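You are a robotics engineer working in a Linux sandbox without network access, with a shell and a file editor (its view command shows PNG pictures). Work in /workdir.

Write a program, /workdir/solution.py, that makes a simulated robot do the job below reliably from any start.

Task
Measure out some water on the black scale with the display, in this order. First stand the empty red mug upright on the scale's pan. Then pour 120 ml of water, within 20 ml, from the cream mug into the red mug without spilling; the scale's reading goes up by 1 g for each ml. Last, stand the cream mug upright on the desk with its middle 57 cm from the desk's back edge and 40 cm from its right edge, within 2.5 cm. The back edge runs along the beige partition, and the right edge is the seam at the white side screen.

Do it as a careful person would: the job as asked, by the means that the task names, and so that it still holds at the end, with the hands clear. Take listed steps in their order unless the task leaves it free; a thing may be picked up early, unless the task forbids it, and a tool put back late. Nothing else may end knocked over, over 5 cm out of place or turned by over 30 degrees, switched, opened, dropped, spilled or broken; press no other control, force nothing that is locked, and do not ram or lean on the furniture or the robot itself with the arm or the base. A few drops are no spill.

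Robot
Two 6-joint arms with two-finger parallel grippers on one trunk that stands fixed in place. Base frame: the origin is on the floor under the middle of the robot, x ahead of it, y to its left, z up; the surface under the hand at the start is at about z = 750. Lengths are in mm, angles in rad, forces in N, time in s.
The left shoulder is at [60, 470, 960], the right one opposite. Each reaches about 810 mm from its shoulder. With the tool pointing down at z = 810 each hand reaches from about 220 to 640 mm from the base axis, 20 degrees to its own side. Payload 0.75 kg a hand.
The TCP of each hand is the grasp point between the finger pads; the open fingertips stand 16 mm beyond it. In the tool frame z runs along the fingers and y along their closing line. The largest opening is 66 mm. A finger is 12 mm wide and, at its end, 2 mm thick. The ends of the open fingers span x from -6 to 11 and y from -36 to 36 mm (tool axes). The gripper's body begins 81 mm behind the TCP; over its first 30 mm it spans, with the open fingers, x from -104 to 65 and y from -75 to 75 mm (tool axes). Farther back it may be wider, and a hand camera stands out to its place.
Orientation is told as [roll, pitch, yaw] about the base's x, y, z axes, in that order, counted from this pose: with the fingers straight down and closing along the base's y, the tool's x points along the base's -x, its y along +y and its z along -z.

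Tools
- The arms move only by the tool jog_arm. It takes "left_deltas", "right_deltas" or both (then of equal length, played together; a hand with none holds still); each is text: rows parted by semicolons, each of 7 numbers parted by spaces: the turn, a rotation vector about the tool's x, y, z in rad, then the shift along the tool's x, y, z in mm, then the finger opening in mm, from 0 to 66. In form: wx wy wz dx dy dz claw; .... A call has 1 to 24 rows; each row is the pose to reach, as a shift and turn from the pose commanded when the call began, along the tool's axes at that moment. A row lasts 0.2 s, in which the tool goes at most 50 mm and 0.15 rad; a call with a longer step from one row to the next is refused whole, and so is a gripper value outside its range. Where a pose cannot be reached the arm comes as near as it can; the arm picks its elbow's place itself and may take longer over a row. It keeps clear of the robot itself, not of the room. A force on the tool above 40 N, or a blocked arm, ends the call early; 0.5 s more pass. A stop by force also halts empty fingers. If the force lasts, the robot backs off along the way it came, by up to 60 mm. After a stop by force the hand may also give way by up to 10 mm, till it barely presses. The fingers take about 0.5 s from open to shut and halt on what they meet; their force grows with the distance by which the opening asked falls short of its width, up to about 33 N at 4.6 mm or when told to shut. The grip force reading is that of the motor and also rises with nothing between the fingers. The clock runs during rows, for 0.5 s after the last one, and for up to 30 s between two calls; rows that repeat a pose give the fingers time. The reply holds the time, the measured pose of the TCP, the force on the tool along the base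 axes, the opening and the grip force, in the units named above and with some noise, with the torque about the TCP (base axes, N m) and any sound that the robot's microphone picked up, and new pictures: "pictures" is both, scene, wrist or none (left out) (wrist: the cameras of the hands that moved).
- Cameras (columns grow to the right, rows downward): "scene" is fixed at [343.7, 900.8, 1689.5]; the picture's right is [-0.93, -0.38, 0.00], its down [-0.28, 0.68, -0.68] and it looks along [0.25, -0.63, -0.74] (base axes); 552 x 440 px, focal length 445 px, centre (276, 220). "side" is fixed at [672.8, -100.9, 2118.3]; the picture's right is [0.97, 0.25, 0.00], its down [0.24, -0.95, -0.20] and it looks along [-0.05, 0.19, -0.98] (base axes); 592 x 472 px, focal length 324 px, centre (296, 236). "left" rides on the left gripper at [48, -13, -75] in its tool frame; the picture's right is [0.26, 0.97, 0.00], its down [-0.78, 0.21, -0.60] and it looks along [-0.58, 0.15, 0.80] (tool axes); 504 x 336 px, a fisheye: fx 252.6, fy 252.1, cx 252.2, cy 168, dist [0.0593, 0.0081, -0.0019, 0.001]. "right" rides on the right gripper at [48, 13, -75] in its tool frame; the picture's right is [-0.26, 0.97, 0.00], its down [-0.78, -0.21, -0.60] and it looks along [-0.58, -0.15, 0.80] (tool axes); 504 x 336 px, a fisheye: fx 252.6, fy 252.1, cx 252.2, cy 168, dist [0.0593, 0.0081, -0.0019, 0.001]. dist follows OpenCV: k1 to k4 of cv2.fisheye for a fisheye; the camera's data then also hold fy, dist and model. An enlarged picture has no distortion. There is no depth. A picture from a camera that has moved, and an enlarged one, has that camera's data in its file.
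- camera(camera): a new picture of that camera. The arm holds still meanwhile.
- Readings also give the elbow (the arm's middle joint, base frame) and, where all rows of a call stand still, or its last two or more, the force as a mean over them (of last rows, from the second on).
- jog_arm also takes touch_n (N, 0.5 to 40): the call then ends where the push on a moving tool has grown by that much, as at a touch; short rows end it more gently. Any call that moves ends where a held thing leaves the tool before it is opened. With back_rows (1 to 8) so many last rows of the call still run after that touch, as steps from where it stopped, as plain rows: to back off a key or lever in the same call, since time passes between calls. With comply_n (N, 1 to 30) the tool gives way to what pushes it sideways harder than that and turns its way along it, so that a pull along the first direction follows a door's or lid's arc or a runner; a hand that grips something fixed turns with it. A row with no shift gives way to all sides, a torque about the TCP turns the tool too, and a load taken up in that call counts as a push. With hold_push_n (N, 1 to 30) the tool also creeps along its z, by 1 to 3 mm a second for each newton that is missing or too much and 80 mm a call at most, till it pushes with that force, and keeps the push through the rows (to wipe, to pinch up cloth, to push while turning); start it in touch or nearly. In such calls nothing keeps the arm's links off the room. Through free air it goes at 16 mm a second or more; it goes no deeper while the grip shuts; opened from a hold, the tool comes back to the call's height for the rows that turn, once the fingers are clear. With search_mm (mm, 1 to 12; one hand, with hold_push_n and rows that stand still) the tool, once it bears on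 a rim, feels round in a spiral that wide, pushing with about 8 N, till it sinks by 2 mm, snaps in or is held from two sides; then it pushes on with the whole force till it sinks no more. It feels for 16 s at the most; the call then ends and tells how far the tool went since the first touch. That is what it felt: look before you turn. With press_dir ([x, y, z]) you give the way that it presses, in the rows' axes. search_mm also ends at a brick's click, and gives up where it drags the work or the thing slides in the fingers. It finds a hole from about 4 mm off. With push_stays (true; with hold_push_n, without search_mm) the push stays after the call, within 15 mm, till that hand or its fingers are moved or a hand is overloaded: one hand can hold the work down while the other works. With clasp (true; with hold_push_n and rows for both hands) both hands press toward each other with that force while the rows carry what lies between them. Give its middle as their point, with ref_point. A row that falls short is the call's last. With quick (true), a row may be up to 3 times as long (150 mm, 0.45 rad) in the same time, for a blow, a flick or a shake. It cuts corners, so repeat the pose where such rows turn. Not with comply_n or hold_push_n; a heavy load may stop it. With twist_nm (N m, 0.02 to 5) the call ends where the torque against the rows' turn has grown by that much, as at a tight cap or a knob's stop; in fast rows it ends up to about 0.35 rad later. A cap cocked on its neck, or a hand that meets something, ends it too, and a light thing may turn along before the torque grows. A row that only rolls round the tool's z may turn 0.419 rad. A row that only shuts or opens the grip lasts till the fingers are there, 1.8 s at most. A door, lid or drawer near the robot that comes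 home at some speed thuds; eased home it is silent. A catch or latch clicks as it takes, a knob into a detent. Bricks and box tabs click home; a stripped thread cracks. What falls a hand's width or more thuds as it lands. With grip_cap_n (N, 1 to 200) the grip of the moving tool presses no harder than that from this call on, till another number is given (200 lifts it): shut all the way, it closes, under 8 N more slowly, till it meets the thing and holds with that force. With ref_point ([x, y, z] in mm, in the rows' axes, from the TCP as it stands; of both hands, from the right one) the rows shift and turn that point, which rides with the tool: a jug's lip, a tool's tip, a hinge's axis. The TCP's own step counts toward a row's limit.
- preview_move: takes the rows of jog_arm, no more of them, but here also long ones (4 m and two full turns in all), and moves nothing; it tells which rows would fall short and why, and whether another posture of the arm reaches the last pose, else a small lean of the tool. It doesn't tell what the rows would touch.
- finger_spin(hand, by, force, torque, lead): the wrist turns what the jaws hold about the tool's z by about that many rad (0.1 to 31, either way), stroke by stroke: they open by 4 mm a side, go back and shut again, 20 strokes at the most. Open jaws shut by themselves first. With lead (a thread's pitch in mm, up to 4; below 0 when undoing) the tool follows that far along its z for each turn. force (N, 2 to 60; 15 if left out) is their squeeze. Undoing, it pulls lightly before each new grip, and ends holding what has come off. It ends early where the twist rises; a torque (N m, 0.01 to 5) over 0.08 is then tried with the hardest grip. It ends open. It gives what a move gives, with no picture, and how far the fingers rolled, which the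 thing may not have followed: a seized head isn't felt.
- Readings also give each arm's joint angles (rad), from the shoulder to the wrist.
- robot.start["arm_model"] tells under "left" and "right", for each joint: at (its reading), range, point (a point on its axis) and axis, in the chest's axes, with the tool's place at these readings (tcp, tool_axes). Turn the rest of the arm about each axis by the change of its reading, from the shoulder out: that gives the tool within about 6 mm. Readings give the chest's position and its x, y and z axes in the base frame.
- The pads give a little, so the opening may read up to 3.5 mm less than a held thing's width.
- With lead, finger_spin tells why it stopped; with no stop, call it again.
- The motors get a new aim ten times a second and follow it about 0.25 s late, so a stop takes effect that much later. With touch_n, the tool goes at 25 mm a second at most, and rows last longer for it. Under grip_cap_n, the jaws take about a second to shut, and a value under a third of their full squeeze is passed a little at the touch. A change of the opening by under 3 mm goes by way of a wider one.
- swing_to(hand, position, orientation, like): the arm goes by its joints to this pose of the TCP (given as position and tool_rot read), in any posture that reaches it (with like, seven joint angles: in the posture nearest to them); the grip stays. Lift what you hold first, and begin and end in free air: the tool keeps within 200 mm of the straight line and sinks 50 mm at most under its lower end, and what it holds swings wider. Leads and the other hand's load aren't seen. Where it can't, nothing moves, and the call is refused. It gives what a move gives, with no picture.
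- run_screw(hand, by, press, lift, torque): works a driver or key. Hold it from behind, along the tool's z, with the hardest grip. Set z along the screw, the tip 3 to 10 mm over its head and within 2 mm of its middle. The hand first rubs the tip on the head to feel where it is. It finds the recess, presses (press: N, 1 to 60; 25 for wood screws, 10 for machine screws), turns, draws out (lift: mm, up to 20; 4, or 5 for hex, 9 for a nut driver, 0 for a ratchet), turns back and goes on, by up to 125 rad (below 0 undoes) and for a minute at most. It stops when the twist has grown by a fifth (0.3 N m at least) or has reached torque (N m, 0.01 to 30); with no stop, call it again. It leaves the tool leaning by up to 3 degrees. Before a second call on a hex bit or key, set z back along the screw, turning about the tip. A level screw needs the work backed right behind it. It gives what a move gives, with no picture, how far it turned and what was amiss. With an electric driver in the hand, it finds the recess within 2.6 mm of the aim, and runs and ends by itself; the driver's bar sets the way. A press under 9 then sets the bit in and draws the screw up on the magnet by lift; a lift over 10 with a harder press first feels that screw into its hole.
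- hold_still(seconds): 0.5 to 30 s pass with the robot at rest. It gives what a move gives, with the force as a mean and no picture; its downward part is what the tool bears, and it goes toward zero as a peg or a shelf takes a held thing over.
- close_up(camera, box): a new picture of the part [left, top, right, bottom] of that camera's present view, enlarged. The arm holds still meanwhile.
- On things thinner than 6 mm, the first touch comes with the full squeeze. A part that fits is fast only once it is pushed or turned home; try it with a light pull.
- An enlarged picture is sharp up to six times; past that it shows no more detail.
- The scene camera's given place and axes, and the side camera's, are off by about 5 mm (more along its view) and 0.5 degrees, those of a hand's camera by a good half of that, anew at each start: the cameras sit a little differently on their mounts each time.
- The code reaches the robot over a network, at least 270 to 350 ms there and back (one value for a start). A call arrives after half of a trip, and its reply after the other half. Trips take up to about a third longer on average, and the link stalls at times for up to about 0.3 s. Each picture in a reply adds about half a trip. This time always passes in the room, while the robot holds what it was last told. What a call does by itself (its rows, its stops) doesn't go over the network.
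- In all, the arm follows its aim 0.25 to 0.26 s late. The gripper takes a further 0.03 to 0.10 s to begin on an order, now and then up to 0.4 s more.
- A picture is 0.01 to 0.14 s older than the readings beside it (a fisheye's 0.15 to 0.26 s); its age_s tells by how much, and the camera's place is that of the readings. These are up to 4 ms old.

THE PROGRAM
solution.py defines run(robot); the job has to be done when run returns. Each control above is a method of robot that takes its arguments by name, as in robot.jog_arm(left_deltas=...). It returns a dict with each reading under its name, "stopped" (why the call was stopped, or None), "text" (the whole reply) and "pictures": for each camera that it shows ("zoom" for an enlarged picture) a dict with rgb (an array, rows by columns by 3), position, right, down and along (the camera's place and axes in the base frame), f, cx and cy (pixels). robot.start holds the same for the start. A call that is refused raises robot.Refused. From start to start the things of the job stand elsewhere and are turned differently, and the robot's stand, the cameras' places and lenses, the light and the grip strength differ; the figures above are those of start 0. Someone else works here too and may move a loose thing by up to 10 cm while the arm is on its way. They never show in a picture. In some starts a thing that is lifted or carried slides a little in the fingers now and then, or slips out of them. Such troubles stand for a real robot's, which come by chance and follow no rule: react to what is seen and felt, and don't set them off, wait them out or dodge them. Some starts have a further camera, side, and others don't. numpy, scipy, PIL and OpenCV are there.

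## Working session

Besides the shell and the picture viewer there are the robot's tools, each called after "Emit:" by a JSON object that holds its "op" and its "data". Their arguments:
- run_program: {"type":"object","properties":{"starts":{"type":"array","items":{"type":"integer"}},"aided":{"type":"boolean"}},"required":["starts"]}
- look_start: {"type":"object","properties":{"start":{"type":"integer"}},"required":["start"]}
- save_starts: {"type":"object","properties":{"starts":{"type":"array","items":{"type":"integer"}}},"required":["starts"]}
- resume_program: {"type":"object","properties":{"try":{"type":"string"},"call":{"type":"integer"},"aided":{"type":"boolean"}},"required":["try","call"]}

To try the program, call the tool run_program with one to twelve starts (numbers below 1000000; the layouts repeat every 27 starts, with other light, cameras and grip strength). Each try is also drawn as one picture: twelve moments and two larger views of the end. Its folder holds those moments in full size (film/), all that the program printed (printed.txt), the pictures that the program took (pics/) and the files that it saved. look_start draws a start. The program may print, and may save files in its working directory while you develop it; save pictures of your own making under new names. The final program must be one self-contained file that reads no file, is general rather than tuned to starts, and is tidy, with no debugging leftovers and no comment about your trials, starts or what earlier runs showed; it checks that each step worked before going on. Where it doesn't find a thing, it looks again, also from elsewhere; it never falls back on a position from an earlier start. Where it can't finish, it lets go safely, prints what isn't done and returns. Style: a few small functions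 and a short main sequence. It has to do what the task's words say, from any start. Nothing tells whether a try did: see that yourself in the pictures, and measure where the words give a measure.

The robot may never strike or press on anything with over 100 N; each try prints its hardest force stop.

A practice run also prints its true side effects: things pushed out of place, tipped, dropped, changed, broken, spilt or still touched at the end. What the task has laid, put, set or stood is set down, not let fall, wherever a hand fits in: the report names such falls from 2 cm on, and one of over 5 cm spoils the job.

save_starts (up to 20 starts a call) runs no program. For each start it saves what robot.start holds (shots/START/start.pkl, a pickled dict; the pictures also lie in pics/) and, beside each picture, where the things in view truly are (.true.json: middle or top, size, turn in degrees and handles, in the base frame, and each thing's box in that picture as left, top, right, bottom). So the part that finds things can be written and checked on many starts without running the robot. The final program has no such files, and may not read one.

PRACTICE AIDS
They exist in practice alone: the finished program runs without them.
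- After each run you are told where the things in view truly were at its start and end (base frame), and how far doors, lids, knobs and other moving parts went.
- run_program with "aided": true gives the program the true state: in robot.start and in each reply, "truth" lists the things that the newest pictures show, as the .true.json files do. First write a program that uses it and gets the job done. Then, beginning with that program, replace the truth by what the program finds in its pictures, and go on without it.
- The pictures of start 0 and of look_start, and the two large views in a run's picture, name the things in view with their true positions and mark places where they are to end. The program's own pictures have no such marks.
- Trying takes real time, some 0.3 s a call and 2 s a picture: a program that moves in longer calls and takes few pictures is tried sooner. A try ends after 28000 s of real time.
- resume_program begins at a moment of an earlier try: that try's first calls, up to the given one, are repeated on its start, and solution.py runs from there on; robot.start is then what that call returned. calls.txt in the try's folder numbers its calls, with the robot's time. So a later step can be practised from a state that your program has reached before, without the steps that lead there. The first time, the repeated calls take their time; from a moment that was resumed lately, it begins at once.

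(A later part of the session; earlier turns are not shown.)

Emit:
{"op": "run_program", "data": {"starts": [136,163,164,165,166,167,168,169,170,171,172,173], "aided": true}}

```text
start 136: the program ran to its end; ended at 485 s after 254 calls; force stops 0; side effects: none; picture: runs/037_start136/film.png
truly, at the start (base frame, mm): mug middle [425.0, 11.0, 797.0], turned 39.0 degrees; post scale pan top [592.0, 73.0, 768.0], turned -135.0 degrees; mug middle [528.0, -158.0, 797.0], turned -135.0 degrees; spare desk top [757.0, -35.0, 750.0], turned -135.0 degrees; post scale tare button middle [479.0, 108.0, 769.0], slid to -0.0 (shut 0.0, open 2.0); eraser middle [346.0, -190.0, 756.0], turned -135.0 degrees; usb stick middle [297.0, -113.0, 754.0], turned -95.0 degrees; post scale middle [579.0, 86.0, 759.0], turned -135.0 degrees
truly, at the end (base frame, mm): mug middle [587.0, 96.0, 815.0], turned 63.0 degrees; post scale pan top [592.0, 73.0, 768.0], turned -135.0 degrees; mug middle [483.0, -48.0, 797.0], turned 165.0 degrees; spare desk top [757.0, -35.0, 750.0], turned -135.0 degrees; front left aerial middle [379.0, -656.0, 799.0], turned to 63.7 degrees (shut 0.0, open 75.0); router power plug middle [298.0, -689.0, 777.0], turned -144.0 degrees; sticky note middle [287.0, -760.0, 814.0], turned -133.0 degrees; left aerial middle [382.0, -755.0, 835.0], turned to -11.8 degrees (shut 0.0, open -75.0); network plug middle [216.0, -740.0, 779.0], turned -144.0 degrees; front right aerial middle [158.0, -789.0, 820.0], turned to -16.2 degrees (shut 0.0, open -75.0); wi-fi button middle [238.0, -796.0, 814.0], slid to -0.0 (shut 0.0, open 2.0); rear left aerial middle [414.0, -777.0, 824.0], turned to -0.4 degrees (shut 0.0, open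 75.0); pairing button middle [216.0, -813.0, 814.0], slid to -0.0 (shut 0.0, open 2.0)
truly, parts that move: post scale tare button slides from 0 (shut) to 2 (open) mm: -0 at the start, -0 to -0 on the way, -0 at the end; front left aerial turns from 0 (shut) to 75 (open) degrees: 63.7 at the start, 63.7 to 63.7 on the way, 63.7 at the end; left aerial turns from 0 (shut) to -75 (open) degrees: -11.8 at the start, -11.8 to -11.8 on the way, -11.8 at the end; wi-fi button slides from 0 (shut) to 2 (open) mm: -0 at the start, -0 to -0 on the way, -0 at the end; front right aerial turns from 0 (shut) to -75 (open) degrees: -16.2 at the start, -16.2 to -16.2 on the way, -16.2 at the end; rear left aerial turns from 0 (shut) to 75 (open) degrees: -0.4 at the start, -0.4 to -0.4 on the way, -0.4 at the end; pairing button slides from 0 (shut) to 2 (open) mm: -0 at the start, -0 to -0 on the way, -0 at the end
Trying again, since the left hand cannot set the cream mug down at [494. -52. 750.].
Done: standing the red mug on the scale.
Done: pouring 120 ml (122 ml weighed).
Done: standing the cream mug on its mark.

start 163: the program ran to its end; ended at 482 s after 257 calls; force stops 0; side effects: none; picture: runs/037_start163/film.png
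truly, at the start (base frame, mm): mug middle [425.0, 11.0, 797.0], turned 39.0 degrees; post scale pan top [592.0, 73.0, 768.0], turned -135.0 degrees; mug middle [528.0, -158.0, 797.0], turned -135.0 degrees; spare desk top [757.0, -35.0, 750.0], turned -135.0 degrees; eraser middle [346.0, -190.0, 756.0], turned -135.0 degrees; usb stick middle [297.0, -113.0, 754.0], turned -95.0 degrees; post scale tare button middle [479.0, 107.0, 769.0], slid to -0.0 (shut 0.0, open 2.0)
truly, at the end (base frame, mm): mug middle [584.0, 103.0, 815.0], turned 71.0 degrees; post scale pan top [592.0, 73.0, 768.0], turned -135.0 degrees; mug middle [481.0, -48.0, 797.0], turned 162.0 degrees; spare desk top [757.0, -35.0, 750.0], turned -135.0 degrees; front left aerial middle [379.0, -656.0, 799.0], turned to 63.7 degrees (shut 0.0, open 75.0); router power plug middle [298.0, -689.0, 777.0], turned -144.0 degrees; sticky note middle [287.0, -760.0, 814.0], turned -133.0 degrees; left aerial middle [382.0, -755.0, 835.0], turned to -11.8 degrees (shut 0.0, open -75.0); network plug middle [216.0, -740.0, 779.0], turned -144.0 degrees; front right aerial middle [158.0, -789.0, 820.0], turned to -16.2 degrees (shut 0.0, open -75.0); wi-fi button middle [238.0, -796.0, 814.0], slid to -0.0 (shut 0.0, open 2.0); rear left aerial middle [414.0, -777.0, 824.0], turned to -0.4 degrees (shut 0.0, open 75.0); pairing button middle [216.0, -813.0, 814.0], slid to -0.0 (shut 0.0, open 2.0)
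truly, parts that move: post scale tare button slides from 0 (shut) to 2 (open) mm: -0 at the start, -0 to -0 on the way, -0 at the end; front left aerial turns from 0 (shut) to 75 (open) degrees: 63.7 at the start, 63.7 to 63.7 on the way, 63.7 at the end; router power button slides from 0 (shut) to 2 (open) mm: -0 at the start, -0 to -0 on the way, -0 at the end; left aerial turns from 0 (shut) to -75 (open) degrees: -11.8 at the start, -11.8 to -11.8 on the way, -11.8 at the end; wi-fi button slides from 0 (shut) to 2 (open) mm: -0 at the start, -0 to -0 on the way, -0 at the end; front right aerial turns from 0 (shut) to -75 (open) degrees: -16.2 at the start, -16.2 to -16.2 on the way, -16.2 at the end; rear left aerial turns from 0 (shut) to 75 (open) degrees: -0.4 at the start, -0.4 to -0.4 on the way, -0.4 at the end; pairing button slides from 0 (shut) to 2 (open) mm: -0 at the start, -0 to -0 on the way, -0 at the end
Trying again, since the left hand cannot set the cream mug down at [492. -49. 750.].
Done: standing the red mug on the scale.
Done: pouring 120 ml (121 ml weighed).
Done: standing the cream mug on its mark.

start 164: the program ran to its end; ended at 433 s after 215 calls; force stops 0; side effects: none; picture: runs/037_start164/film.png
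truly, at the start (base frame, mm): mug middle [382.0, 31.0, 797.0], turned 73.0 degrees; post scale pan top [612.0, 53.0, 768.0], turned -135.0 degrees; mug middle [513.0, -187.0, 797.0], turned -135.0 degrees; spare desk top [757.0, -35.0, 750.0], turned -135.0 degrees; usb stick middle [297.0, -113.0, 754.0], turned -95.0 degrees; eraser middle [366.0, -210.0, 756.0], turned -135.0 degrees; post scale tare button middle [499.0, 88.0, 769.0], slid to -0.0 (shut 0.0, open 2.0); post scale middle [599.0, 66.0, 759.0], turned -135.0 degrees
truly, at the end (base frame, mm): mug middle [593.0, 82.0, 815.0], turned 100.0 degrees; post scale pan top [612.0, 53.0, 768.0], turned -135.0 degrees; mug middle [488.0, -66.0, 797.0], turned -98.0 degrees; spare desk top [757.0, -35.0, 750.0], turned -135.0 degrees; front left aerial middle [379.0, -656.0, 799.0], turned to 63.7 degrees (shut 0.0, open 75.0); router power plug middle [298.0, -689.0, 777.0], turned -144.0 degrees; sticky note middle [287.0, -760.0, 814.0], turned -133.0 degrees; left aerial middle [382.0, -755.0, 835.0], turned to -11.8 degrees (shut 0.0, open -75.0); network plug middle [216.0, -740.0, 779.0], turned -144.0 degrees; wi-fi button middle [238.0, -796.0, 814.0], slid to -0.0 (shut 0.0, open 2.0); front right aerial middle [158.0, -789.0, 820.0], turned to -16.2 degrees (shut 0.0, open -75.0); eraser middle [366.0, -210.0, 756.0], turned -135.0 degrees; rear left aerial middle [414.0, -777.0, 824.0], turned to -0.4 degrees (shut 0.0, open 75.0)
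truly, parts that move: post scale tare button slides from 0 (shut) to 2 (open) mm: -0 at the start, -0 to -0 on the way, -0 at the end; front left aerial turns from 0 (shut) to 75 (open) degrees: 63.7 at the start, 63.7 to 63.7 on the way, 63.7 at the end; router power button slides from 0 (shut) to 2 (open) mm: -0 at the start, -0 to -0 on the way, -0 at the end; left aerial turns from 0 (shut) to -75 (open) degrees: -11.8 at the start, -11.8 to -11.8 on the way, -11.8 at the end; wi-fi button slides from 0 (shut) to 2 (open) mm: -0 at the start, -0 to -0 on the way, -0 at the end; front right aerial turns from 0 (shut) to -75 (open) degrees: -16.2 at the start, -16.2 to -16.2 on the way, -16.2 at the end; rear left aerial turns from 0 (shut) to 75 (open) degrees: -0.4 at the start, -0.4 to -0.4 on the way, -0.4 at the end; pairing button slides from 0 (shut) to 2 (open) mm: -0 at the start, -0 to -0 on the way, -0 at the end
Done: standing the red mug on the scale.
Done: pouring 120 ml (108 ml weighed).
Done: standing the cream mug on its mark.

start 165: the program ran to its end; ended at 290 s after 153 calls; force stops 0; side effects: none; picture: runs/037_start165/film.png
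truly, at the start (base frame, mm): mug middle [224.0, 181.0, 797.0], turned -139.0 degrees; post scale pan top [429.0, 370.0, 768.0], turned -90.0 degrees; mug middle [334.0, 101.0, 797.0], turned -90.0 degrees; spare desk top [510.0, 410.0, 750.0], turned -90.0 degrees; front right aerial middle [620.0, -547.0, 820.0], turned to -16.2 degrees (shut 0.0, open -75.0); network plug middle [626.0, -471.0, 779.0], turned -99.0 degrees; sticky note middle [690.0, -434.0, 814.0], turned -88.0 degrees; router power plug middle [648.0, -377.0, 777.0], turned -99.0 degrees; right aerial middle [708.0, -588.0, 824.0], turned to -5.1 degrees (shut 0.0, open -75.0); front left aerial middle [682.0, -296.0, 799.0], turned to 63.7 degrees (shut 0.0, open 75.0); post scale tare button middle [325.0, 315.0, 769.0], slid to -0.0 (shut 0.0, open 2.0); left aerial middle [753.0, -364.0, 835.0], turned to -11.8 degrees (shut 0.0, open -75.0); post scale middle [411.0, 370.0, 759.0], turned -90.0 degrees; wireless router middle [742.0, -464.0, 782.0], turned -99.0 degrees; adapter lead plug middle [711.0, -627.0, 763.0], turned -149.0 degrees
truly, at the end (base frame, mm): mug middle [413.0, 368.0, 815.0], turned 172.0 degrees; post scale pan top [429.0, 370.0, 768.0], turned -90.0 degrees; mug middle [332.0, 188.0, 797.0], turned -75.0 degrees; spare desk top [510.0, 410.0, 750.0], turned -90.0 degrees; post scale tare button middle [325.0, 315.0, 769.0], slid to -0.0 (shut 0.0, open 2.0); post scale middle [411.0, 370.0, 759.0], turned -90.0 degrees; microfibre cloth middle [301.0, 729.0, 753.0], its own corners [[123.0, 883.0, 743.0], [148.0, 561.0, 754.0], [470.0, 581.0, 753.0], [444.0, 903.0, 755.0]], 100% lying open; lid middle [500.0, 810.0, 960.0], turned -90.0 degrees
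truly, parts that move: front right aerial turns from 0 (shut) to -75 (open) degrees: -16.2 at the start, -16.2 to -16.2 on the way, -16.2 at the end; right aerial turns from 0 (shut) to -75 (open) degrees: -5.1 at the start, -5.1 to -5.1 on the way, -5.1 at the end; front left aerial turns from 0 (shut) to 75 (open) degrees: 63.7 at the start, 63.7 to 63.7 on the way, 63.7 at the end; post scale tare button slides from 0 (shut) to 2 (open) mm: -0 at the start, -0 to -0 on the way, -0 at the end; left aerial turns from 0 (shut) to -75 (open) degrees: -11.8 at the start, -11.8 to -11.8 on the way, -11.8 at the end
Done: standing the red mug on the scale.
Done: pouring 120 ml (109 ml weighed).
Done: standing the cream mug on its mark.

start 166: the program ran to its end; ended at 276 s after 153 calls; force stops 0; side effects: none; picture: runs/037_start166/film.png
truly, at the start (base frame, mm): mug middle [327.0, 119.0, 797.0], turned -136.0 degrees; post scale pan top [537.0, 320.0, 768.0], turned -90.0 degrees; mug middle [480.0, 1.0, 797.0], turned -90.0 degrees; spare desk top [610.0, 360.0, 750.0], turned -90.0 degrees; usb stick middle [340.0, -20.0, 754.0], turned -50.0 degrees; eraser middle [549.0, -40.0, 756.0], turned -90.0 degrees; post scale tare button middle [433.0, 265.0, 769.0], slid to -0.0 (shut 0.0, open 2.0)
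truly, at the end (base frame, mm): mug middle [525.0, 319.0, 815.0], turned 168.0 degrees; post scale pan top [537.0, 320.0, 768.0], turned -90.0 degrees; mug middle [433.0, 144.0, 797.0], turned -95.0 degrees; spare desk top [610.0, 360.0, 750.0], turned -90.0 degrees; microfibre cloth middle [401.0, 679.0, 753.0], its own corners [[223.0, 833.0, 743.0], [248.0, 511.0, 754.0], [570.0, 531.0, 753.0], [544.0, 853.0, 755.0]], 100% lying open; post scale tare button middle [433.0, 265.0, 769.0], slid to -0.0 (shut 0.0, open 2.0)
truly, parts that move: post scale tare button slides from 0 (shut) to 2 (open) mm: -0 at the start, -0 to -0 on the way, -0 at the end
Done: standing the red mug on the scale.
Done: pouring 120 ml (118 ml weighed).
Done: standing the cream mug on its mark.

start 167: the program ran to its end; ended at 344 s after 192 calls; force stops 0; side effects: none; picture: runs/037_start167/film.png
truly, at the start (base frame, mm): mug middle [296.0, 177.0, 797.0], turned 122.0 degrees; post scale pan top [398.0, 390.0, 768.0], turned -90.0 degrees; mug middle [344.0, 32.0, 797.0], turned -90.0 degrees; spare desk top [510.0, 360.0, 750.0], turned -90.0 degrees; post scale middle [380.0, 390.0, 759.0], turned -90.0 degrees; front right aerial middle [620.0, -597.0, 820.0], turned to -16.2 degrees (shut 0.0, open -75.0); post scale tare button middle [294.0, 335.0, 769.0], slid to -0.0 (shut 0.0, open 2.0); lid middle [500.0, 760.0, 960.0], turned -90.0 degrees; network plug middle [626.0, -521.0, 779.0], turned -99.0 degrees; router power plug middle [648.0, -427.0, 777.0], turned -99.0 degrees; sticky note middle [690.0, -484.0, 814.0], turned -88.0 degrees; front left aerial middle [682.0, -346.0, 799.0], turned to 63.7 degrees (shut 0.0, open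 75.0); microfibre cloth middle [301.0, 679.0, 753.0], its own corners [[123.0, 833.0, 743.0], [148.0, 511.0, 754.0], [470.0, 531.0, 753.0], [444.0, 853.0, 755.0]], 100% lying open; water bottle middle [500.0, 760.0, 856.0], turned -90.0 degrees; right aerial middle [708.0, -638.0, 824.0], turned to -5.1 degrees (shut 0.0, open -75.0); left aerial middle [753.0, -414.0, 835.0], turned to -11.8 degrees (shut 0.0, open -75.0)
truly, at the end (base frame, mm): mug middle [385.0, 391.0, 815.0], turned 164.0 degrees; post scale pan top [398.0, 390.0, 768.0], turned -90.0 degrees; mug middle [334.0, 141.0, 797.0], turned -80.0 degrees; spare desk top [510.0, 360.0, 750.0], turned -90.0 degrees; post scale tare button middle [294.0, 335.0, 769.0], slid to -0.0 (shut 0.0, open 2.0); post scale middle [380.0, 390.0, 759.0], turned -90.0 degrees; lid middle [500.0, 760.0, 960.0], turned -90.0 degrees; microfibre cloth middle [301.0, 679.0, 753.0], its own corners [[123.0, 833.0, 743.0], [148.0, 511.0, 754.0], [470.0, 531.0, 753.0], [444.0, 853.0, 755.0]], 100% lying open
truly, parts that move: front right aerial turns from 0 (shut) to -75 (open) degrees: -16.2 at the start, -16.2 to -16.2 on the way, -16.2 at the end; post scale tare button slides from 0 (shut) to 2 (open) mm: -0 at the start, -0 to -0 on the way, -0 at the end; front left aerial turns from 0 (shut) to 75 (open) degrees: 63.7 at the start, 63.7 to 63.7 on the way, 63.7 at the end; right aerial turns from 0 (shut) to -75 (open) degrees: -5.1 at the start, -5.1 to -5.1 on the way, -5.1 at the end; left aerial turns from 0 (shut) to -75 (open) degrees: -11.8 at the start, -11.8 to -11.8 on the way, -11.8 at the end
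Trying again, since the cream mug is sliding out of the fingers.
Done: standing the red mug on the scale.
Done: pouring 120 ml (126 ml weighed).
Done: standing the cream mug on its mark.

start 168: the program ran to its end; ended at 284 s after 158 calls; force stops 0; side effects: none; picture: runs/037_start168/film.png
truly, at the start (base frame, mm): mug middle [337.0, 93.0, 797.0], turned 85.0 degrees; post scale pan top [415.0, 320.0, 768.0], turned -90.0 degrees; mug middle [493.0, 11.0, 797.0], turned -90.0 degrees; spare desk top [560.0, 360.0, 750.0], turned -90.0 degrees; usb stick middle [290.0, -20.0, 754.0], turned -50.0 degrees; eraser middle [427.0, -40.0, 756.0], turned -90.0 degrees; post scale tare button middle [311.0, 265.0, 769.0], slid to -0.0 (shut 0.0, open 2.0); post scale middle [397.0, 320.0, 759.0], turned -90.0 degrees
truly, at the end (base frame, mm): mug middle [408.0, 334.0, 815.0], turned 124.0 degrees; post scale pan top [415.0, 320.0, 768.0], turned -90.0 degrees; mug middle [388.0, 144.0, 797.0], turned -43.0 degrees; spare desk top [560.0, 360.0, 750.0], turned -90.0 degrees; post scale tare button middle [311.0, 265.0, 769.0], slid to -0.0 (shut 0.0, open 2.0); post scale middle [397.0, 320.0, 759.0], turned -90.0 degrees; microfibre cloth middle [351.0, 679.0, 753.0], its own corners [[173.0, 833.0, 743.0], [198.0, 511.0, 754.0], [520.0, 531.0, 753.0], [494.0, 853.0, 755.0]], 100% lying open; lid middle [550.0, 760.0, 960.0], turned -90.0 degrees
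truly, parts that move: post scale tare button slides from 0 (shut) to 2 (open) mm: -0 at the start, -0 to -0 on the way, -0 at the end
Done: standing the red mug on the scale.
Done: pouring 120 ml (124 ml weighed).
Done: standing the cream mug on its mark.

start 169: the program ran to its end; ended at 287 s after 157 calls; force stops 0; side effects: none; picture: runs/037_start169/film.png
truly, at the start (base frame, mm): mug middle [344.0, 138.0, 797.0], turned -143.0 degrees; post scale pan top [367.0, 320.0, 768.0], turned -90.0 degrees; mug middle [482.0, 38.0, 797.0], turned -90.0 degrees; spare desk top [510.0, 360.0, 750.0], turned -90.0 degrees; usb stick middle [240.0, -20.0, 754.0], turned -50.0 degrees; eraser middle [379.0, -40.0, 756.0], turned -90.0 degrees; post scale tare button middle [263.0, 265.0, 769.0], slid to -0.0 (shut 0.0, open 2.0); post scale middle [349.0, 320.0, 759.0], turned -90.0 degrees
truly, at the end (base frame, mm): mug middle [352.0, 321.0, 815.0], turned 168.0 degrees; post scale pan top [367.0, 320.0, 768.0], turned -90.0 degrees; mug middle [325.0, 141.0, 797.0], turned -107.0 degrees; spare desk top [510.0, 360.0, 750.0], turned -90.0 degrees; post scale middle [349.0, 320.0, 759.0], turned -90.0 degrees; microfibre cloth middle [301.0, 679.0, 753.0], its own corners [[123.0, 833.0, 743.0], [148.0, 511.0, 754.0], [470.0, 531.0, 753.0], [444.0, 853.0, 755.0]], 100% lying open; lid middle [500.0, 760.0, 960.0], turned -90.0 degrees
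truly, parts that move: post scale tare button slides from 0 (shut) to 2 (open) mm: -0 at the start, -0 to -0 on the way, -0 at the end
Done: standing the red mug on the scale.
Done: pouring 120 ml (119 ml weighed).
Done: standing the cream mug on its mark.

start 170: the program ran to its end; ended at 365 s after 187 calls; force stops 0; side effects: none; picture: runs/037_start170/film.png
truly, at the start (base frame, mm): mug middle [268.0, 150.0, 797.0], turned 103.0 degrees; post scale pan top [372.0, 320.0, 768.0], turned -90.0 degrees; mug middle [451.0, 67.0, 797.0], turned -90.0 degrees; spare desk top [560.0, 360.0, 750.0], turned -90.0 degrees; usb stick middle [290.0, -20.0, 754.0], turned -50.0 degrees; eraser middle [384.0, -40.0, 756.0], turned -90.0 degrees; post scale tare button middle [268.0, 265.0, 769.0], slid to -0.0 (shut 0.0, open 2.0); post scale middle [354.0, 320.0, 759.0], turned -90.0 degrees
truly, at the end (base frame, mm): mug middle [359.0, 330.0, 815.0], turned 143.0 degrees; post scale pan top [372.0, 320.0, 768.0], turned -90.0 degrees; mug middle [371.0, 148.0, 797.0], turned -92.0 degrees; spare desk top [560.0, 360.0, 750.0], turned -90.0 degrees; post scale middle [354.0, 320.0, 759.0], turned -90.0 degrees; post scale tare button middle [268.0, 265.0, 769.0], slid to -0.0 (shut 0.0, open 2.0); microfibre cloth middle [351.0, 679.0, 753.0], its own corners [[173.0, 833.0, 743.0], [198.0, 511.0, 754.0], [520.0, 531.0, 753.0], [494.0, 853.0, 755.0]], 100% lying open; lid middle [550.0, 760.0, 960.0], turned -90.0 degrees
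truly, parts that move: post scale tare button slides from 0 (shut) to 2 (open) mm: -0 at the start, -0 to -0 on the way, -0 at the end
Done: standing the red mug on the scale.
Done: pouring 120 ml (123 ml weighed).
Done: standing the cream mug on its mark.

start 171: the program ran to its end; ended at 396 s after 197 calls; force stops 0; side effects: none; picture: runs/037_start171/film.png
truly, at the start (base frame, mm): mug middle [377.0, -2.0, 797.0], turned 163.0 degrees; post scale pan top [600.0, 64.0, 768.0], turned -135.0 degrees; mug middle [431.0, -127.0, 797.0], turned -135.0 degrees; spare desk top [757.0, -35.0, 750.0], turned -135.0 degrees; eraser middle [354.0, -199.0, 756.0], turned -135.0 degrees; usb stick middle [297.0, -113.0, 754.0], turned -95.0 degrees; post scale tare button middle [488.0, 99.0, 769.0], slid to -0.0 (shut 0.0, open 2.0); memo sheet middle [594.0, -410.0, 750.0], its own corners [[559.0, -287.0, 750.0], [466.0, -402.0, 750.0], [629.0, -534.0, 751.0], [722.0, -419.0, 751.0]], 100% lying open
truly, at the end (base frame, mm): mug middle [568.0, 80.0, 815.0], turned 173.0 degrees; post scale pan top [600.0, 64.0, 768.0], turned -135.0 degrees; mug middle [484.0, -64.0, 797.0], turned -97.0 degrees; spare desk top [757.0, -35.0, 750.0], turned -135.0 degrees; front left aerial middle [379.0, -656.0, 799.0], turned to 63.7 degrees (shut 0.0, open 75.0); router power plug middle [298.0, -689.0, 777.0], turned -144.0 degrees; sticky note middle [287.0, -760.0, 814.0], turned -133.0 degrees; left aerial middle [382.0, -755.0, 835.0], turned to -11.8 degrees (shut 0.0, open -75.0); network plug middle [216.0, -740.0, 779.0], turned -144.0 degrees; wi-fi button middle [238.0, -796.0, 814.0], slid to -0.0 (shut 0.0, open 2.0);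 front right aerial middle [158.0, -789.0, 820.0], turned to -16.2 degrees (shut 0.0, open -75.0); rear left aerial middle [414.0, -777.0, 824.0], turned to -0.4 degrees (shut 0.0, open 75.0); pairing button middle [216.0, -813.0, 814.0], slid to -0.0 (shut 0.0, open 2.0); eraser middle [354.0, -199.0, 756.0], turned -135.0 degrees
truly, parts that move: post scale tare button slides from 0 (shut) to 2 (open) mm: -0 at the start, -0 to -0 on the way, -0 at the end; front left aerial turns from 0 (shut) to 75 (open) degrees: 63.7 at the start, 63.7 to 63.7 on the way, 63.7 at the end; router power button slides from 0 (shut) to 2 (open) mm: -0 at the start, -0 to -0 on the way, -0 at the end; left aerial turns from 0 (shut) to -75 (open) degrees: -11.8 at the start, -11.8 to -11.8 on the way, -11.8 at the end; wi-fi button slides from 0 (shut) to 2 (open) mm: -0 at the start, -0 to -0 on the way, -0 at the end; front right aerial turns from 0 (shut) to -75 (open) degrees: -16.2 at the start, -16.2 to -16.2 on the way, -16.2 at the end; rear left aerial turns from 0 (shut) to 75 (open) degrees: -0.4 at the start, -0.4 to -0.4 on the way, -0.4 at the end; pairing button slides from 0 (shut) to 2 (open) mm: -0 at the start, -0 to -0 on the way, -0 at the end
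Done: standing the red mug on the scale.
Done: pouring 120 ml (108 ml weighed).
Done: standing the cream mug on its mark.

start 172: the program ran to its end; ended at 328 s after 173 calls; force stops 0; side effects: none; picture: runs/037_start172/film.png
truly, at the start (base frame, mm): mug middle [284.0, 124.0, 797.0], turned 114.0 degrees; post scale pan top [451.0, 320.0, 768.0], turned -90.0 degrees; mug middle [472.0, 69.0, 797.0], turned -90.0 degrees; spare desk top [510.0, 360.0, 750.0], turned -90.0 degrees; front right aerial middle [620.0, -597.0, 820.0], turned to -16.2 degrees (shut 0.0, open -75.0); network plug middle [626.0, -521.0, 779.0], turned -99.0 degrees; router power plug middle [648.0, -427.0, 777.0], turned -99.0 degrees; sticky note middle [690.0, -484.0, 814.0], turned -88.0 degrees; post scale tare button middle [347.0, 265.0, 769.0], slid to -0.0 (shut 0.0, open 2.0); front left aerial middle [682.0, -346.0, 799.0], turned to 63.7 degrees (shut 0.0, open 75.0); right aerial middle [708.0, -638.0, 824.0], turned to -5.1 degrees (shut 0.0, open -75.0); left aerial middle [753.0, -414.0, 835.0], turned to -11.8 degrees (shut 0.0, open -75.0); post scale middle [433.0, 320.0, 759.0], turned -90.0 degrees; wireless router middle [742.0, -514.0, 782.0], turned -99.0 degrees
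truly, at the end (base frame, mm): mug middle [440.0, 330.0, 815.0], turned 143.0 degrees; post scale pan top [451.0, 320.0, 768.0], turned -90.0 degrees; mug middle [316.0, 149.0, 797.0], turned -102.0 degrees; spare desk top [510.0, 360.0, 750.0], turned -90.0 degrees; lid middle [500.0, 760.0, 960.0], turned -90.0 degrees; post scale tare button middle [347.0, 265.0, 769.0], slid to -0.0 (shut 0.0, open 2.0); microfibre cloth middle [301.0, 679.0, 753.0], its own corners [[123.0, 833.0, 743.0], [148.0, 511.0, 754.0], [470.0, 531.0, 753.0], [444.0, 853.0, 755.0]], 100% lying open; post scale middle [433.0, 320.0, 759.0], turned -90.0 degrees
truly, parts that move: front right aerial turns from 0 (shut) to -75 (open) degrees: -16.2 at the start, -16.2 to -16.2 on the way, -16.2 at the end; post scale tare button slides from 0 (shut) to 2 (open) mm: -0 at the start, -0 to -0 on the way, -0 at the end; front left aerial turns from 0 (shut) to 75 (open) degrees: 63.7 at the start, 63.7 to 63.7 on the way, 63.7 at the end; right aerial turns from 0 (shut) to -75 (open) degrees: -5.1 at the start, -5.1 to -5.1 on the way, -5.1 at the end; left aerial turns from 0 (shut) to -75 (open) degrees: -11.8 at the start, -11.8 to -11.8 on the way, -11.8 at the end
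Done: standing the red mug on the scale.
Done: pouring 120 ml (120 ml weighed).
Done: standing the cream mug on its mark.

start 173: the program ran to its end; ended at 271 s after 143 calls; force stops 0; side effects: none; picture: runs/037_start173/film.png
truly, at the start (base frame, mm): mug middle [215.0, 95.0, 797.0], turned 126.0 degrees; post scale pan top [453.0, 320.0, 768.0], turned -90.0 degrees; mug middle [374.0, 57.0, 797.0], turned -90.0 degrees; spare desk top [510.0, 360.0, 750.0], turned -90.0 degrees; post scale middle [435.0, 320.0, 759.0], turned -90.0 degrees; post scale tare button middle [349.0, 265.0, 769.0], slid to -0.0 (shut 0.0, open 2.0); front right aerial middle [620.0, -597.0, 820.0], turned to -16.2 degrees (shut 0.0, open -75.0); network plug middle [626.0, -521.0, 779.0], turned -99.0 degrees; lid middle [500.0, 760.0, 960.0], turned -90.0 degrees; router power plug middle [648.0, -427.0, 777.0], turned -99.0 degrees; sticky note middle [690.0, -484.0, 814.0], turned -88.0 degrees; front left aerial middle [682.0, -346.0, 799.0], turned to 63.7 degrees (shut 0.0, open 75.0); microfibre cloth middle [301.0, 679.0, 753.0], its own corners [[123.0, 833.0, 743.0], [148.0, 511.0, 754.0], [470.0, 531.0, 753.0], [444.0, 853.0, 755.0]], 100% lying open; left aerial middle [753.0, -414.0, 835.0], turned to -11.8 degrees (shut 0.0, open -75.0); right aerial middle [708.0, -638.0, 824.0], turned to -5.1 degrees (shut 0.0, open -75.0); water bottle middle [500.0, 760.0, 856.0], turned -90.0 degrees
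truly, at the end (base frame, mm): mug middle [438.0, 351.0, 815.0], turned 123.0 degrees; post scale pan top [453.0, 320.0, 768.0], turned -90.0 degrees; mug middle [338.0, 149.0, 797.0], turned -60.0 degrees; spare desk top [510.0, 360.0, 750.0], turned -90.0 degrees; post scale tare button middle [349.0, 265.0, 769.0], slid to -0.0 (shut 0.0, open 2.0); microfibre cloth middle [301.0, 679.0, 753.0], its own corners [[123.0, 833.0, 743.0], [148.0, 511.0, 754.0], [470.0, 531.0, 753.0], [444.0, 853.0, 755.0]], 100% lying open; lid middle [500.0, 760.0, 960.0], turned -90.0 degrees; post scale middle [435.0, 320.0, 759.0], turned -90.0 degrees
truly, parts that move: post scale tare button slides from 0 (shut) to 2 (open) mm: -0 at the start, -0 to -0 on the way, -0 at the end; front right aerial turns from 0 (shut) to -75 (open) degrees: -16.2 at the start, -16.2 to -16.2 on the way, -16.2 at the end; front left aerial turns from 0 (shut) to 75 (open) degrees: 63.7 at the start, 63.7 to 63.7 on the way, 63.7 at the end; left aerial turns from 0 (shut) to -75 (open) degrees: -11.8 at the start, -11.8 to -11.8 on the way, -11.8 at the end; right aerial turns from 0 (shut) to -75 (open) degrees: -5.1 at the start, -5.1 to -5.1 on the way, -5.1 at the end
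Done: standing the red mug on the scale.
Done: pouring 120 ml (109 ml weighed).
Done: standing the cream mug on its mark.
```

```bash
cd /workdir/dev; python sum.py 037; cp -r ../src ../old/src13; cat ../src/c_arm.py ../src/d_sight.py
```

```text
037_start136 seam3.1 Rl38 300 Cr30 Cl45 B67.0/67.0 405 B69.6/69.6 422 [202 !!! Mishap the left hand cannot set the cream mug down at [494. -52. 750.] HIGH Cr30 t=  483] goal [11.  6.] (bbox 8, axis 20)
037_start163 seam5.3 Rl38 300 Cr30 Cl45 B67.0/66.6 402 B69.8/69.8 421 [210 !!! Mishap the left hand cannot set the cream mug down at [492. -49. 750.] Cr30 t=  480] goal [9. 5.] (bbox 8, axis 18)
037_start164 seam5.2 Rl45 300 Cr15 Cl45 B67.0/67.0 408 t=  432] goal [ 8. -0.] (bbox 12, axis 13)
037_start165 seam6.1 Rl0 300 Cl0 B67.0/67.0 409 t=  289] goal [-0. -3.] (bbox 12, axis 7)
037_start166 seam13.4 Rl15 300 Cl30 B67.0/67.0 418 t=  274] goal [4. 3.] (bbox 7, axis 14)
037_start167 seam12.1 Rl0 300 Cl0 [ 91 !!! Mishap the cream mug is sliding out of the fingers 300 Cl0 B67.0/67.0 403 B69.9/69.6 426 t=  343] goal [2. 0.] (bbox 10, axis 10)
037_start168 seam9.6 Rl0 300 Cl30 B67.0/66.5 406 B68.9/68.9 424 t=  283] goal [1. 0.] (bbox 10, axis 9)
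037_start169 seam5.3 Rl0 300 Cl30 B67.0/67.0 402 B70.1/70.0 419 t=  286] goal [-2.  0.] (bbox 10, axis 9)
037_start170 seam6.9 Rl0 300 Cl15 B67.0/66.5 398 B70.3/70.3 423 t=  365] goal [-9.  7.] (bbox 9, axis 19)
037_start171 seam2.7 Rl45 300 Cr15 Cl45 B67.0/67.0 408 t=  394] goal [4. 2.] (bbox 8, axis 12)
037_start172 seam7.6 Rl0 300 Cl15 B67.0/65.9 398 B69.7/69.4 420 t=  327] goal [-12.   8.] (bbox 14, axis 20)
037_start173 seam8.8 Rl0 300 Cl0 B67.0/66.8 409 t=  270] goal [3. 7.] (bbox 8, axis 16)


# ---------------------------------------------------------------- the arms

MIRROR = {'left': np.array([-1, 1, 1, -1, 1, -1]), 'right': np.ones(6)}
SHOULDER = {'left': np.array([60.0, 470.0, 960.0]), 'right': np.array([60.0, -470.0, 960.0])}
UPPER_ARM, KINK, FOREARM, WRIST = 305.9, 0.1965, 300.0, 199.8
LOWEST = np.array([-3.05, -1.81, 0.03, -3.05, -1.83, -3.05])
HIGHEST = np.array([3.05, 1.22, 3.10, 3.05, 2.19, 3.05])
MASSES, EASY_MOMENT, SURE_MOMENT = np.array([0.8, 1.0, 0.45]), 1.19, 1.28
SAG, DRAG = np.array([0, 0.032, 0.0135, 0, 0, 0]), 0.011
FRICTION = np.array([0.003, 0.010, 0.003, 0.0045, 0.004, 0.004])
ROW_TIME, WIDE, CLEAR_Z = 0.2, 66.0, 1020.0


def chain(side, joints):
    """The shoulder, elbow, wrist and TCP, and the tool's axes, at these joint angles."""
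    q = joints * MIRROR[side]
    upper_arm, forearm = (spin(Z, q[0]) @ spin(Y, q[1] + bend) for bend in (KINK, q[2]))
    R = forearm @ spin(Z, q[3]) @ spin(Y, q[4]) @ spin(Z, q[5])
    links = [SHOULDER[side], UPPER_ARM * upper_arm[:, 2], FOREARM * forearm[:, 2], WRIST * R[:, 2]]
    return np.cumsum(links, axis=0), R


def forward(side, joints):
    points, R = chain(side, joints)
    return points[-1], R


def inverse(side, p, R):
    """The joint angles for a tool pose, elbow up and wrist bent down; None if it is out of reach."""
    wrist = p - WRIST * R[:, 2] - SHOULDER[side]
    cosine = (wrist @ wrist - UPPER_ARM ** 2 - FOREARM ** 2) / (2 * UPPER_ARM * FOREARM)
    if abs(cosine) > 1:
        return None
    bend, waist = np.arccos(cosine), azimuth(wrist)
    slope = np.arctan2(norm(wrist[:2]), wrist[2]) - np.arctan2(FOREARM * np.sin(bend), UPPER_ARM + FOREARM * cosine)
    M = (spin(Z, waist) @ spin(Y, slope + bend)).T @ R
    hand = azimuth(M[:, 2]), np.arccos(M[2, 2]), np.arctan2(M[2, 1], -M[2, 0])
    return MIRROR[side] * [waist, slope - KINK, bend + KINK, *hand]


def joint_path(side, poses, stride):
    """The joint angles for a row of tool poses; None if one is out of reach or a joint would jump between two."""
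    path = [inverse(side, *pose) for pose in poses]
    if any(joints is None for joints in path) or np.abs(np.diff(path, axis=0)).max() > stride:
        return None
    return path


def moments(side, joints, load=0.0, place=None):
    """What gravity asks of each joint, in kg m, with a load at this place or else at the TCP."""
    points = chain(side, joints)[0]
    radii = np.r_[points, [points[-1] if place is None else place]] @ heading(joints[0] * MIRROR[side][0]) / 1000
    return np.array([0, *((radii[1:] - radius) @ [*MASSES, load] for radius in radii[:2]), 0, 0, 0])


def tool(facing, lean=0.0):
    """Tool axes with the camera looking towards this azimuth and the fingers leaning that way from straight down."""
    return spin(Z, facing) @ spin(Y, -lean) @ DOWN


def eased(seconds):
    count = max(1, int(np.ceil(seconds / ROW_TIME)))
    return (1 - np.cos(np.pi * np.arange(1, count + 1) / count)) / 2


def strain(side, p, R, load=0.0, place=None):
    """How awkward and heavy a tool pose is: 0 if easy, infinite if beyond the joints or near a dead point."""
    joints = inverse(side, p, R)
    if joints is None:
        return np.inf
    margins = np.r_[np.minimum(joints - LOWEST, HIGHEST - joints) - 0.15, joints[2] - 0.85, joints[4] - 0.25]
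    heavy = (max(moments(side, joints, load, place)[1] - EASY_MOMENT, 0) / 0.06) ** 2
    return np.inf if margins.min() < 0 else np.clip(1 - margins / 0.5, 0, 1) ** 2 @ [1, 1, 1, 1, 1, 1, 5, 1] + heavy


class Arm:
    """One arm. Poses are true ones: its joints' offsets, sag and friction are made up for here."""

    def __init__(self, robot, side):
        self.robot, self.side = robot, side
        self.offsets, self.play, self.bias = np.zeros((3, 6))
        self.opening, self.load = WIDE, 0.0
        self.note(robot.start)
        self.take_bearings()

    def note(self, reply):
        self.joints = np.delete(reply[self.side + '_joint angles'], 2)
        self.gap = reply[self.side + '_opening']

    def pose(self):
        return forward(self.side, self.joints + self.offsets + self.play)

    def take_bearings(self):
        """Commands the pose that the arm has, since rows count from the commanded one."""
        self.command = self.joints - SAG * moments(self.side, self.joints, self.load)
        p, R = forward(self.side, self.command)
        angles, like = Rotation.from_matrix(R @ DOWN).as_euler('xyz').tolist(), np.insert(self.command, 2, 0).tolist()
        with contextlib.suppress(self.robot.Refused):
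            self.note(self.robot.swing_to(hand=self.side, position=p.tolist(), orientation=angles, like=like))

    def jog(self, commands):
        """Plays joint commands as rows."""
        poses = [forward(self.side, self.command)]
        for command in commands:
            start, end = poses[-1], forward(self.side, command)
            count = int(max(norm(end[0] - start[0]) / 49, norm(turn_of(end[1] @ start[1].T)) / 0.148)) + 1
            poses += [between(start, end, k / count) for k in range(1, count + 1)]
        for first in range(0, len(poses) - 1, 24):
            p0, R0 = poses[first]
            rows = [[*turn_of(R0.T @ R), *(R0.T @ (p - p0)), self.opening] for p, R in poses[first + 1:first + 25]]
            self.play_rows('; '.join(' '.join(f'{value:.5f}' for value in row) for row in rows))
        self.command = commands[-1]

    def play_rows(self, text):
        try:
            reply = self.robot.jog_arm(**{self.side + '_deltas': text})
            self.note(reply)
            trouble = reply['stopped']
        except self.robot.Refused as refusal:
            trouble = str(refusal)
        if trouble:
            self.take_bearings()
            raise Mishap(f'the {self.side} arm did not get there ({trouble})')

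    def follow(self, path, rest=2, learn=0.5):
        """Goes along true joint angles, one set a row, leading each joint by its friction and easing off at the end."""
        path = np.array(path) - self.offsets - self.play
        lead, commands = np.zeros(6), []
        for joints, step in zip(path, np.diff([self.joints, *path], axis=0)):
            lead, weight = np.clip(lead + step / 0.003, -1, 1), moments(self.side, joints, self.load)
            still = joints - SAG * weight - self.bias
            commands.append(still + lead * (FRICTION + DRAG * np.abs(weight)))
        self.jog(commands + [commands[-1]] * rest + [still])
        self.bias = self.bias + learn * np.clip(self.joints - path[-1], -0.03, 0.03) * np.abs(lead)

    def solve(self, poses):
        path = joint_path(self.side, [self.pose(), *poses], 1.5)
        if path is None:
            raise Mishap(f'the {self.side} hand cannot reach {poses[-1][0].round()}')
        return path[1:]

    def move(self, p, R, speed=120.0, learn=0.5):
        """Goes in a straight line, at this mean speed; a radian counts as 250 mm."""
        start = self.pose()
        length = max(norm(p - start[0]), 250 * norm(turn_of(R @ start[1].T)))
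        self.follow(self.solve([between(start, (p, R), share) for share in eased(length / speed + 0.3)]), learn=learn)

    def settle(self, p, R, speed=120.0):
        """Goes to a pose and corrects what the arm falls short of it."""
        for _ in range(3):
            self.move(p, R, speed)
            now = self.pose()
            if norm(now[0] - p) < 3 and norm(turn_of(now[1] @ R.T)) < 0.02:
                return

    def overloaded(self, pose, load):
        """Whether the shoulder may be too weak to rise from this pose with this load."""
        joints = inverse(self.side, *pose)
        return joints is None or moments(self.side, joints, load)[1] > SURE_MOMENT

    def spared(self, poses):
        """These poses, shifted a little inwards, or as far outwards as it takes for the shoulder not to rise."""
        shifted = [self.pose()]
        for p, R in poses:
            joints = inverse(self.side, *shifted[-1])
            elbow = chain(self.side, self.joints if joints is None else joints)[0][1] - SHOULDER[self.side]
            wrist = p - WRIST * R[:, 2] - SHOULDER[self.side]
            shift = norm(elbow[:2]) + np.sqrt(max(FOREARM ** 2 - (wrist[2] - elbow[2]) ** 2, 0)) - norm(wrist[:2])
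            shifted.append((p + np.clip(shift, -7, 28) * heading(azimuth(wrist)), R))
        return shifted[1:]

    def swing(self, angle):
        """Turns the hand about the vertical through its wrist."""
        p, R = self.pose()
        turns = [spin(Z, angle * share) @ R for share in eased(abs(angle) / 0.25)]
        self.follow(self.solve([(p + WRIST * (S - R)[:, 2], S) for S in turns]), learn=0)

    def raised(self, p, R, height):
        """A pose lifted to this height, or as near to it as the arm reaches with ease."""
        poses = [(p + rise * Z, R) for rise in np.arange(height - p[2], 0, -10)]
        return next((pose for pose in poses if strain(self.side, *pose) < np.inf), (p, R))

    def travel(self, p, R):
        """Takes the empty hand to a pose by its joints, by way of a height that clears all things."""
        if self.pose()[0][2] < CLEAR_Z - 20:
            self.move(*self.raised(*self.pose(), CLEAR_Z), speed=150)
        self.play[:] = 0
        start, end = self.joints + self.offsets, inverse(self.side, *self.raised(p, R, CLEAR_Z))
        seconds = np.max(np.abs(end - start) / [0.35, 0.35, 0.4, 0.6, 0.5, 0.5]) + 0.5
        self.follow([start + (end - start) * share for share in eased(seconds)])
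        if norm(self.pose()[0] - p) > 15:
            self.move(p, R)

    def park(self):
        rest = SHOULDER[self.side] + [190, 0, 140]
        if norm(self.pose()[0] - rest) > 40:
            self.opening = WIDE
            self.travel(rest, tool(0))

    def grip(self, opening):
        self.opening = opening
        self.jog([self.command] * 4)

    def vantages(self, target, facing, distance, height):
        """Easy poses from which the hand's camera sees a point, with costs: the less, the nearer to what is asked."""
        found = []
        for swing, back in itertools.product(np.arange(-180, 180, 10) * DEG, range(75, 700, 25)):
            p = (target - back * heading(facing + swing)) * [1, 1, 0] + height * Z
            R = tool(facing + swing, np.arctan2(back, height - target[2]) - 14 * DEG)
            cost = strain(self.side, p, R) + abs(swing) / 0.4 + abs(back - distance) / 100
            if cost < np.inf and p[0] > PLATFORM_X + 30:
                found.append((cost, (p, R)))
        return sorted(found, key=lambda entry: entry[0])


# ---------------------------------------------------------------- looking

FIXED_ERROR, HAND_ERROR = [6, 6, 8, 0.009, 0.009, 0.009], [3, 3, 3, 0.005, 0.005, 0.005]
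JOINT_ERROR, PLAY = [0.04, 0.02, 0.04, 0.08, 0.04, 0.07], np.array([0.003, 0.004, 0.004, 0.012, 0.008, 0.008])
ERRORS = {'scene': FIXED_ERROR, 'side': FIXED_ERROR, 'desk': [20, 20, 0.1, 1e-4, 1e-4, 0.03],
          'left': HAND_ERROR, 'left joints': JOINT_ERROR, 'left play': PLAY,
          'right': HAND_ERROR, 'right joints': JOINT_ERROR, 'right play': PLAY}
PART = {name: slice(6 * i, 6 * i + 6) for i, name in enumerate(ERRORS)}
POSTURE_ERROR = [1.0, 1.0, 1.0, 0.003, 0.003, 0.003]


class Sight:
    """Finds the things; learns from each look how far the cameras, the arms' joints and the desk are off."""

    def __init__(self, robot, arms):
        self.robot, self.arms = robot, {arm.side: arm for arm in arms}
        self.fixed = [camera for camera in ('scene', 'side') if camera in robot.start['pictures']]
        self.errors, self.covariance = np.zeros(6 * len(ERRORS)), np.diag(np.ravel(list(ERRORS.values())) ** 2)
        for arm in arms:
            arm.offsets, arm.play = (self.errors[PART[arm.side + part]] for part in (' joints', ' play'))
        self.things = [Scale(), Mug('red mug', EMPTY_MASS), Mug('cream mug', FULL_MASS)]
        self.scale, self.red, self.cream = self.things
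        self.desk, self.known, self.seen, self.white, self.whole = Desk(), [], {}, {}, dict(robot.start['pictures'])

    def unlearn(self, name, spread):
        """Makes one kind of error independent of the others, and this uncertain."""
        part = PART[name]
        self.covariance[part] = self.covariance[:, part] = 0
        self.covariance[part, part] = np.diag(np.square(spread))

    def linked(self, body, pose_at, spread):
        """Gives a body the pose that the errors imply, and notes how it depends on them."""
        body.place(*pose_at(self.errors), spread)
        moved = [pose_at(self.errors + step) for step in 1e-4 * np.eye(len(self.errors))]
        body.links = np.array([np.r_[p - body.p, turn_of(R @ body.R.T)] for p, R in moved]).T / 1e-4
        return body

    def view(self, camera, picture, joints=None):
        """A view of a picture just taken, or of an earlier one that was taken at these joint angles."""
        def pose_at(errors):
            shift, twist = errors[PART[camera]].reshape(2, 3)
            if camera in self.fixed:
                return picture['position'] + shift, turn(twist)
            p0, R0 = forward(camera, joints)
            p, R = forward(camera, joints + errors[PART[camera + ' joints']] + fresh * errors[PART[camera + ' play']])
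            return p + R @ (R0.T @ (picture['position'] - p0) + shift), R @ turn(twist) @ R0.T

        fresh = joints is None
        joints = self.arms[camera].joints if camera in self.arms and fresh else joints
        spread = EXACT if camera in self.fixed else np.multiply(POSTURE_ERROR, 1 if fresh else 2)
        mount = self.linked(Body(Z, np.eye(3), EXACT), pose_at, spread)
        view = View(picture, self.white.setdefault(camera, white_of(picture)), mount)
        view.camera, view.joints = camera, joints
        return view

    def take(self, camera, around=None):
        """A new view; with points given, an enlarged one that shows them, if the camera can."""
        if camera in self.arms:
            self.arms[camera].note(self.robot.hold_still(seconds=0.5))
        if around is None:
            self.whole[camera] = self.robot.camera(camera=camera)['pictures'][camera]
            return self.view(camera, self.whole[camera])
        pixels = self.view(camera, self.whole[camera]).project(around)
        size = np.array(self.whole[camera]['rgb'].shape[1::-1])
        low, high = pixels.min(0).clip(0, size - 40), pixels.max(0).clip(40, size)
        box = [int(value) for value in (*low, *np.maximum(high, low + 40))]
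        return self.view(camera, self.robot.close_up(camera=camera, box=box)['pictures']['zoom'])

    def credible(self, thing, trial):
        """Whether a fit counts: the red mug may pass for the cream one, and a half-hidden scale may seem shifted."""
        mistaken = thing is self.cream and self.red in self.known and norm(trial.p - self.red.p) < 1.5 * MUG_R
        doubtful = thing is self.scale and self.held() and norm(trial.p - thing.p) < 30
        return not mistaken and trial.share > (0.6 if doubtful else 0.3)

    def track(self, thing, views):
        """Finds a thing where it was or elsewhere on the desk; gives the views that agree on it."""
        places = grid(np.arange(140, 860, 6), np.arange(-520, 680, 6), [DESK_Z]).reshape(-1, 3)
        if thing is self.scale or self.scale in self.known:
            places[:, 2] += (SCALE_Z - DESK_Z) * (thing is self.scale or self.scale.covers(places))
        finds = []
        for view in views:
            trials = [fitted(thing, thing.p, thing.R, view)] if thing in self.known else []
            if not any(trial.share > 0.6 for trial in trials):
                trials += [fitted(thing, *pose, view) for pose in thing.candidates(view, places)]
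            finds += [(trial, view) for trial in trials if self.credible(thing, trial)]

        def backing(find):
            return {view: trial.share for trial, view in sorted(finds, key=lambda other: other[0].share)
                    if norm(trial.p - find[0].p) < 20}

        def merit(find):
            nearness = 1 + 2 * (norm(find[0].p - find[1].mount.p) < 200)
            return sum(backing(find).values()) + 0.2 * nearness * find[0].share

        best = max(finds, key=merit, default=None)
        if best is None or sum(backing(best).values()) < 0.5:
            return []
        thing.place(best[0].p, best[0].R, thing.spread)
        self.known = list(dict.fromkeys([*self.known, thing]))
        return list(backing(best))

    def follow(self, mug, views):
        """Finds a held mug in all views at once, also if it has slipped; gives the views that agree on it."""
        finds = []
        for pose in mug.slips():
            trial, copies = copy.copy(mug), [copy.copy(view) for view in views]
            trial.place(*pose, HELD)
            for view in copies:
                view.mount = Body(view.mount.p, view.mount.R, LOOSE if view.camera in self.arms else EXACT)
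            shares = adjust([(trial, view) for view in copies], [trial] + [view.mount for view in copies])[0]
            moved = norm(trial.at(60 * Z) - mug.at(60 * Z)) + norm(trial.R[:, 2] - mug.R[:, 2]) / DEG
            finds.append((shares.sum() - moved / 250, trial, shares))
        _, best, shares = max(finds, key=lambda find: find[0])
        if shares.max() > 0.25:
            mug.place(best.p, best.R, HELD)
        return [view for view, share in zip(views, shares) if share > 0.25]

    def held(self):
        return [mug for mug in (self.red, self.cream) if mug.holder]

    def learn(self, pairs):
        """Fits things and cameras together, and takes over what that tells about the errors."""
        bodies = list(dict.fromkeys(body for thing, view in pairs for body in (thing, view.mount)))
        links = np.concatenate([getattr(body, 'links', np.zeros((6, len(self.errors)))) for body in bodies])
        before = links @ self.covariance @ links.T + spreads(bodies)
        shares, after = adjust(pairs, bodies, before)
        gain = self.covariance @ links.T @ np.linalg.inv(before)
        change = gain @ np.concatenate([body.drift() for body in bodies])
        self.errors += change
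        self.covariance += np.diag((0.05 * change) ** 2) - gain @ (before - after) @ gain.T
        return shares

    def look(self, *arms, first=False):
        """Finds all things anew with the fixed cameras and these arms' ones; at first, these need aiming."""
        for arm in arms:
            arm.play[:] = 0
            self.unlearn(arm.side + ' play', PLAY * (1 + 5 * arm.load))
        for mug in self.held():
            mug.ride()
        around = None if first else np.concatenate([thing.p + 160 * CUBE for thing in self.things])
        views = [self.take(camera, around) for camera in self.fixed] + [self.take(arm.side) for arm in arms]
        for mug in self.held():
            mug.ride()
        for view in views[1:] if first and self.known else []:
            aim(view, self.known, (2.5 if view.camera in self.fixed else 11) * DEG)
            adjust([(thing, view) for thing in self.known], [view.mount], np.diag([10, 10, 10, 0.1, 0.1, 0.1]) ** 2)
        for thing in self.things:
            find = self.follow if thing in self.held() else self.track
            self.seen[thing] = find(thing, views if self.known or not first else views[:1])
        pairs = [(thing, view) for thing in self.things for view in self.seen[thing]]
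        if any(first or view.camera in self.arms for _, view in pairs):
            self.learn(pairs)
        elif pairs:
            adjust(pairs, [thing for thing in self.things if self.seen[thing]])
        for mug in (self.red, self.cream):
            if mug.holder:
                mug.note_hold(mug.holder)
            elif self.seen[mug]:
                mug.find_handle(self.seen[mug])
        return views

    def renewed(self, views):
        return [self.view(view.camera, view.picture, view.joints) for view in views]

    def fit_desk(self, views):
        """Fits the desk's edges; from here on the fixed cameras and the desk count as known."""
        p, R = self.desk.p, self.desk.R
        self.linked(self.desk, lambda errors: (p + errors[PART['desk']][:3], turn(errors[PART['desk']][3:]) @ R), EXACT)
        self.learn([(self.desk, view) for view in self.renewed(views)])
        for camera in self.fixed:
            self.unlearn(camera, np.zeros(6))

    def mark(self):
        """Where the cream mug is to end."""
        return self.desk.at([-FROM_BACK, FROM_RIGHT, 0])

    def grams(self, arms):
        """What the scale shows to the first camera that sees it clearly; None if none does."""
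        for camera in [arm.side for arm in arms] + self.fixed:
            view = self.take(camera, self.scale.at(DISPLAY_AT + CUBE * [40, 55, 0]))
            value, match = fitted(self.scale, self.scale.p, self.scale.R, view).display(view)
            if match > 0.8:
                return value
        return None
```

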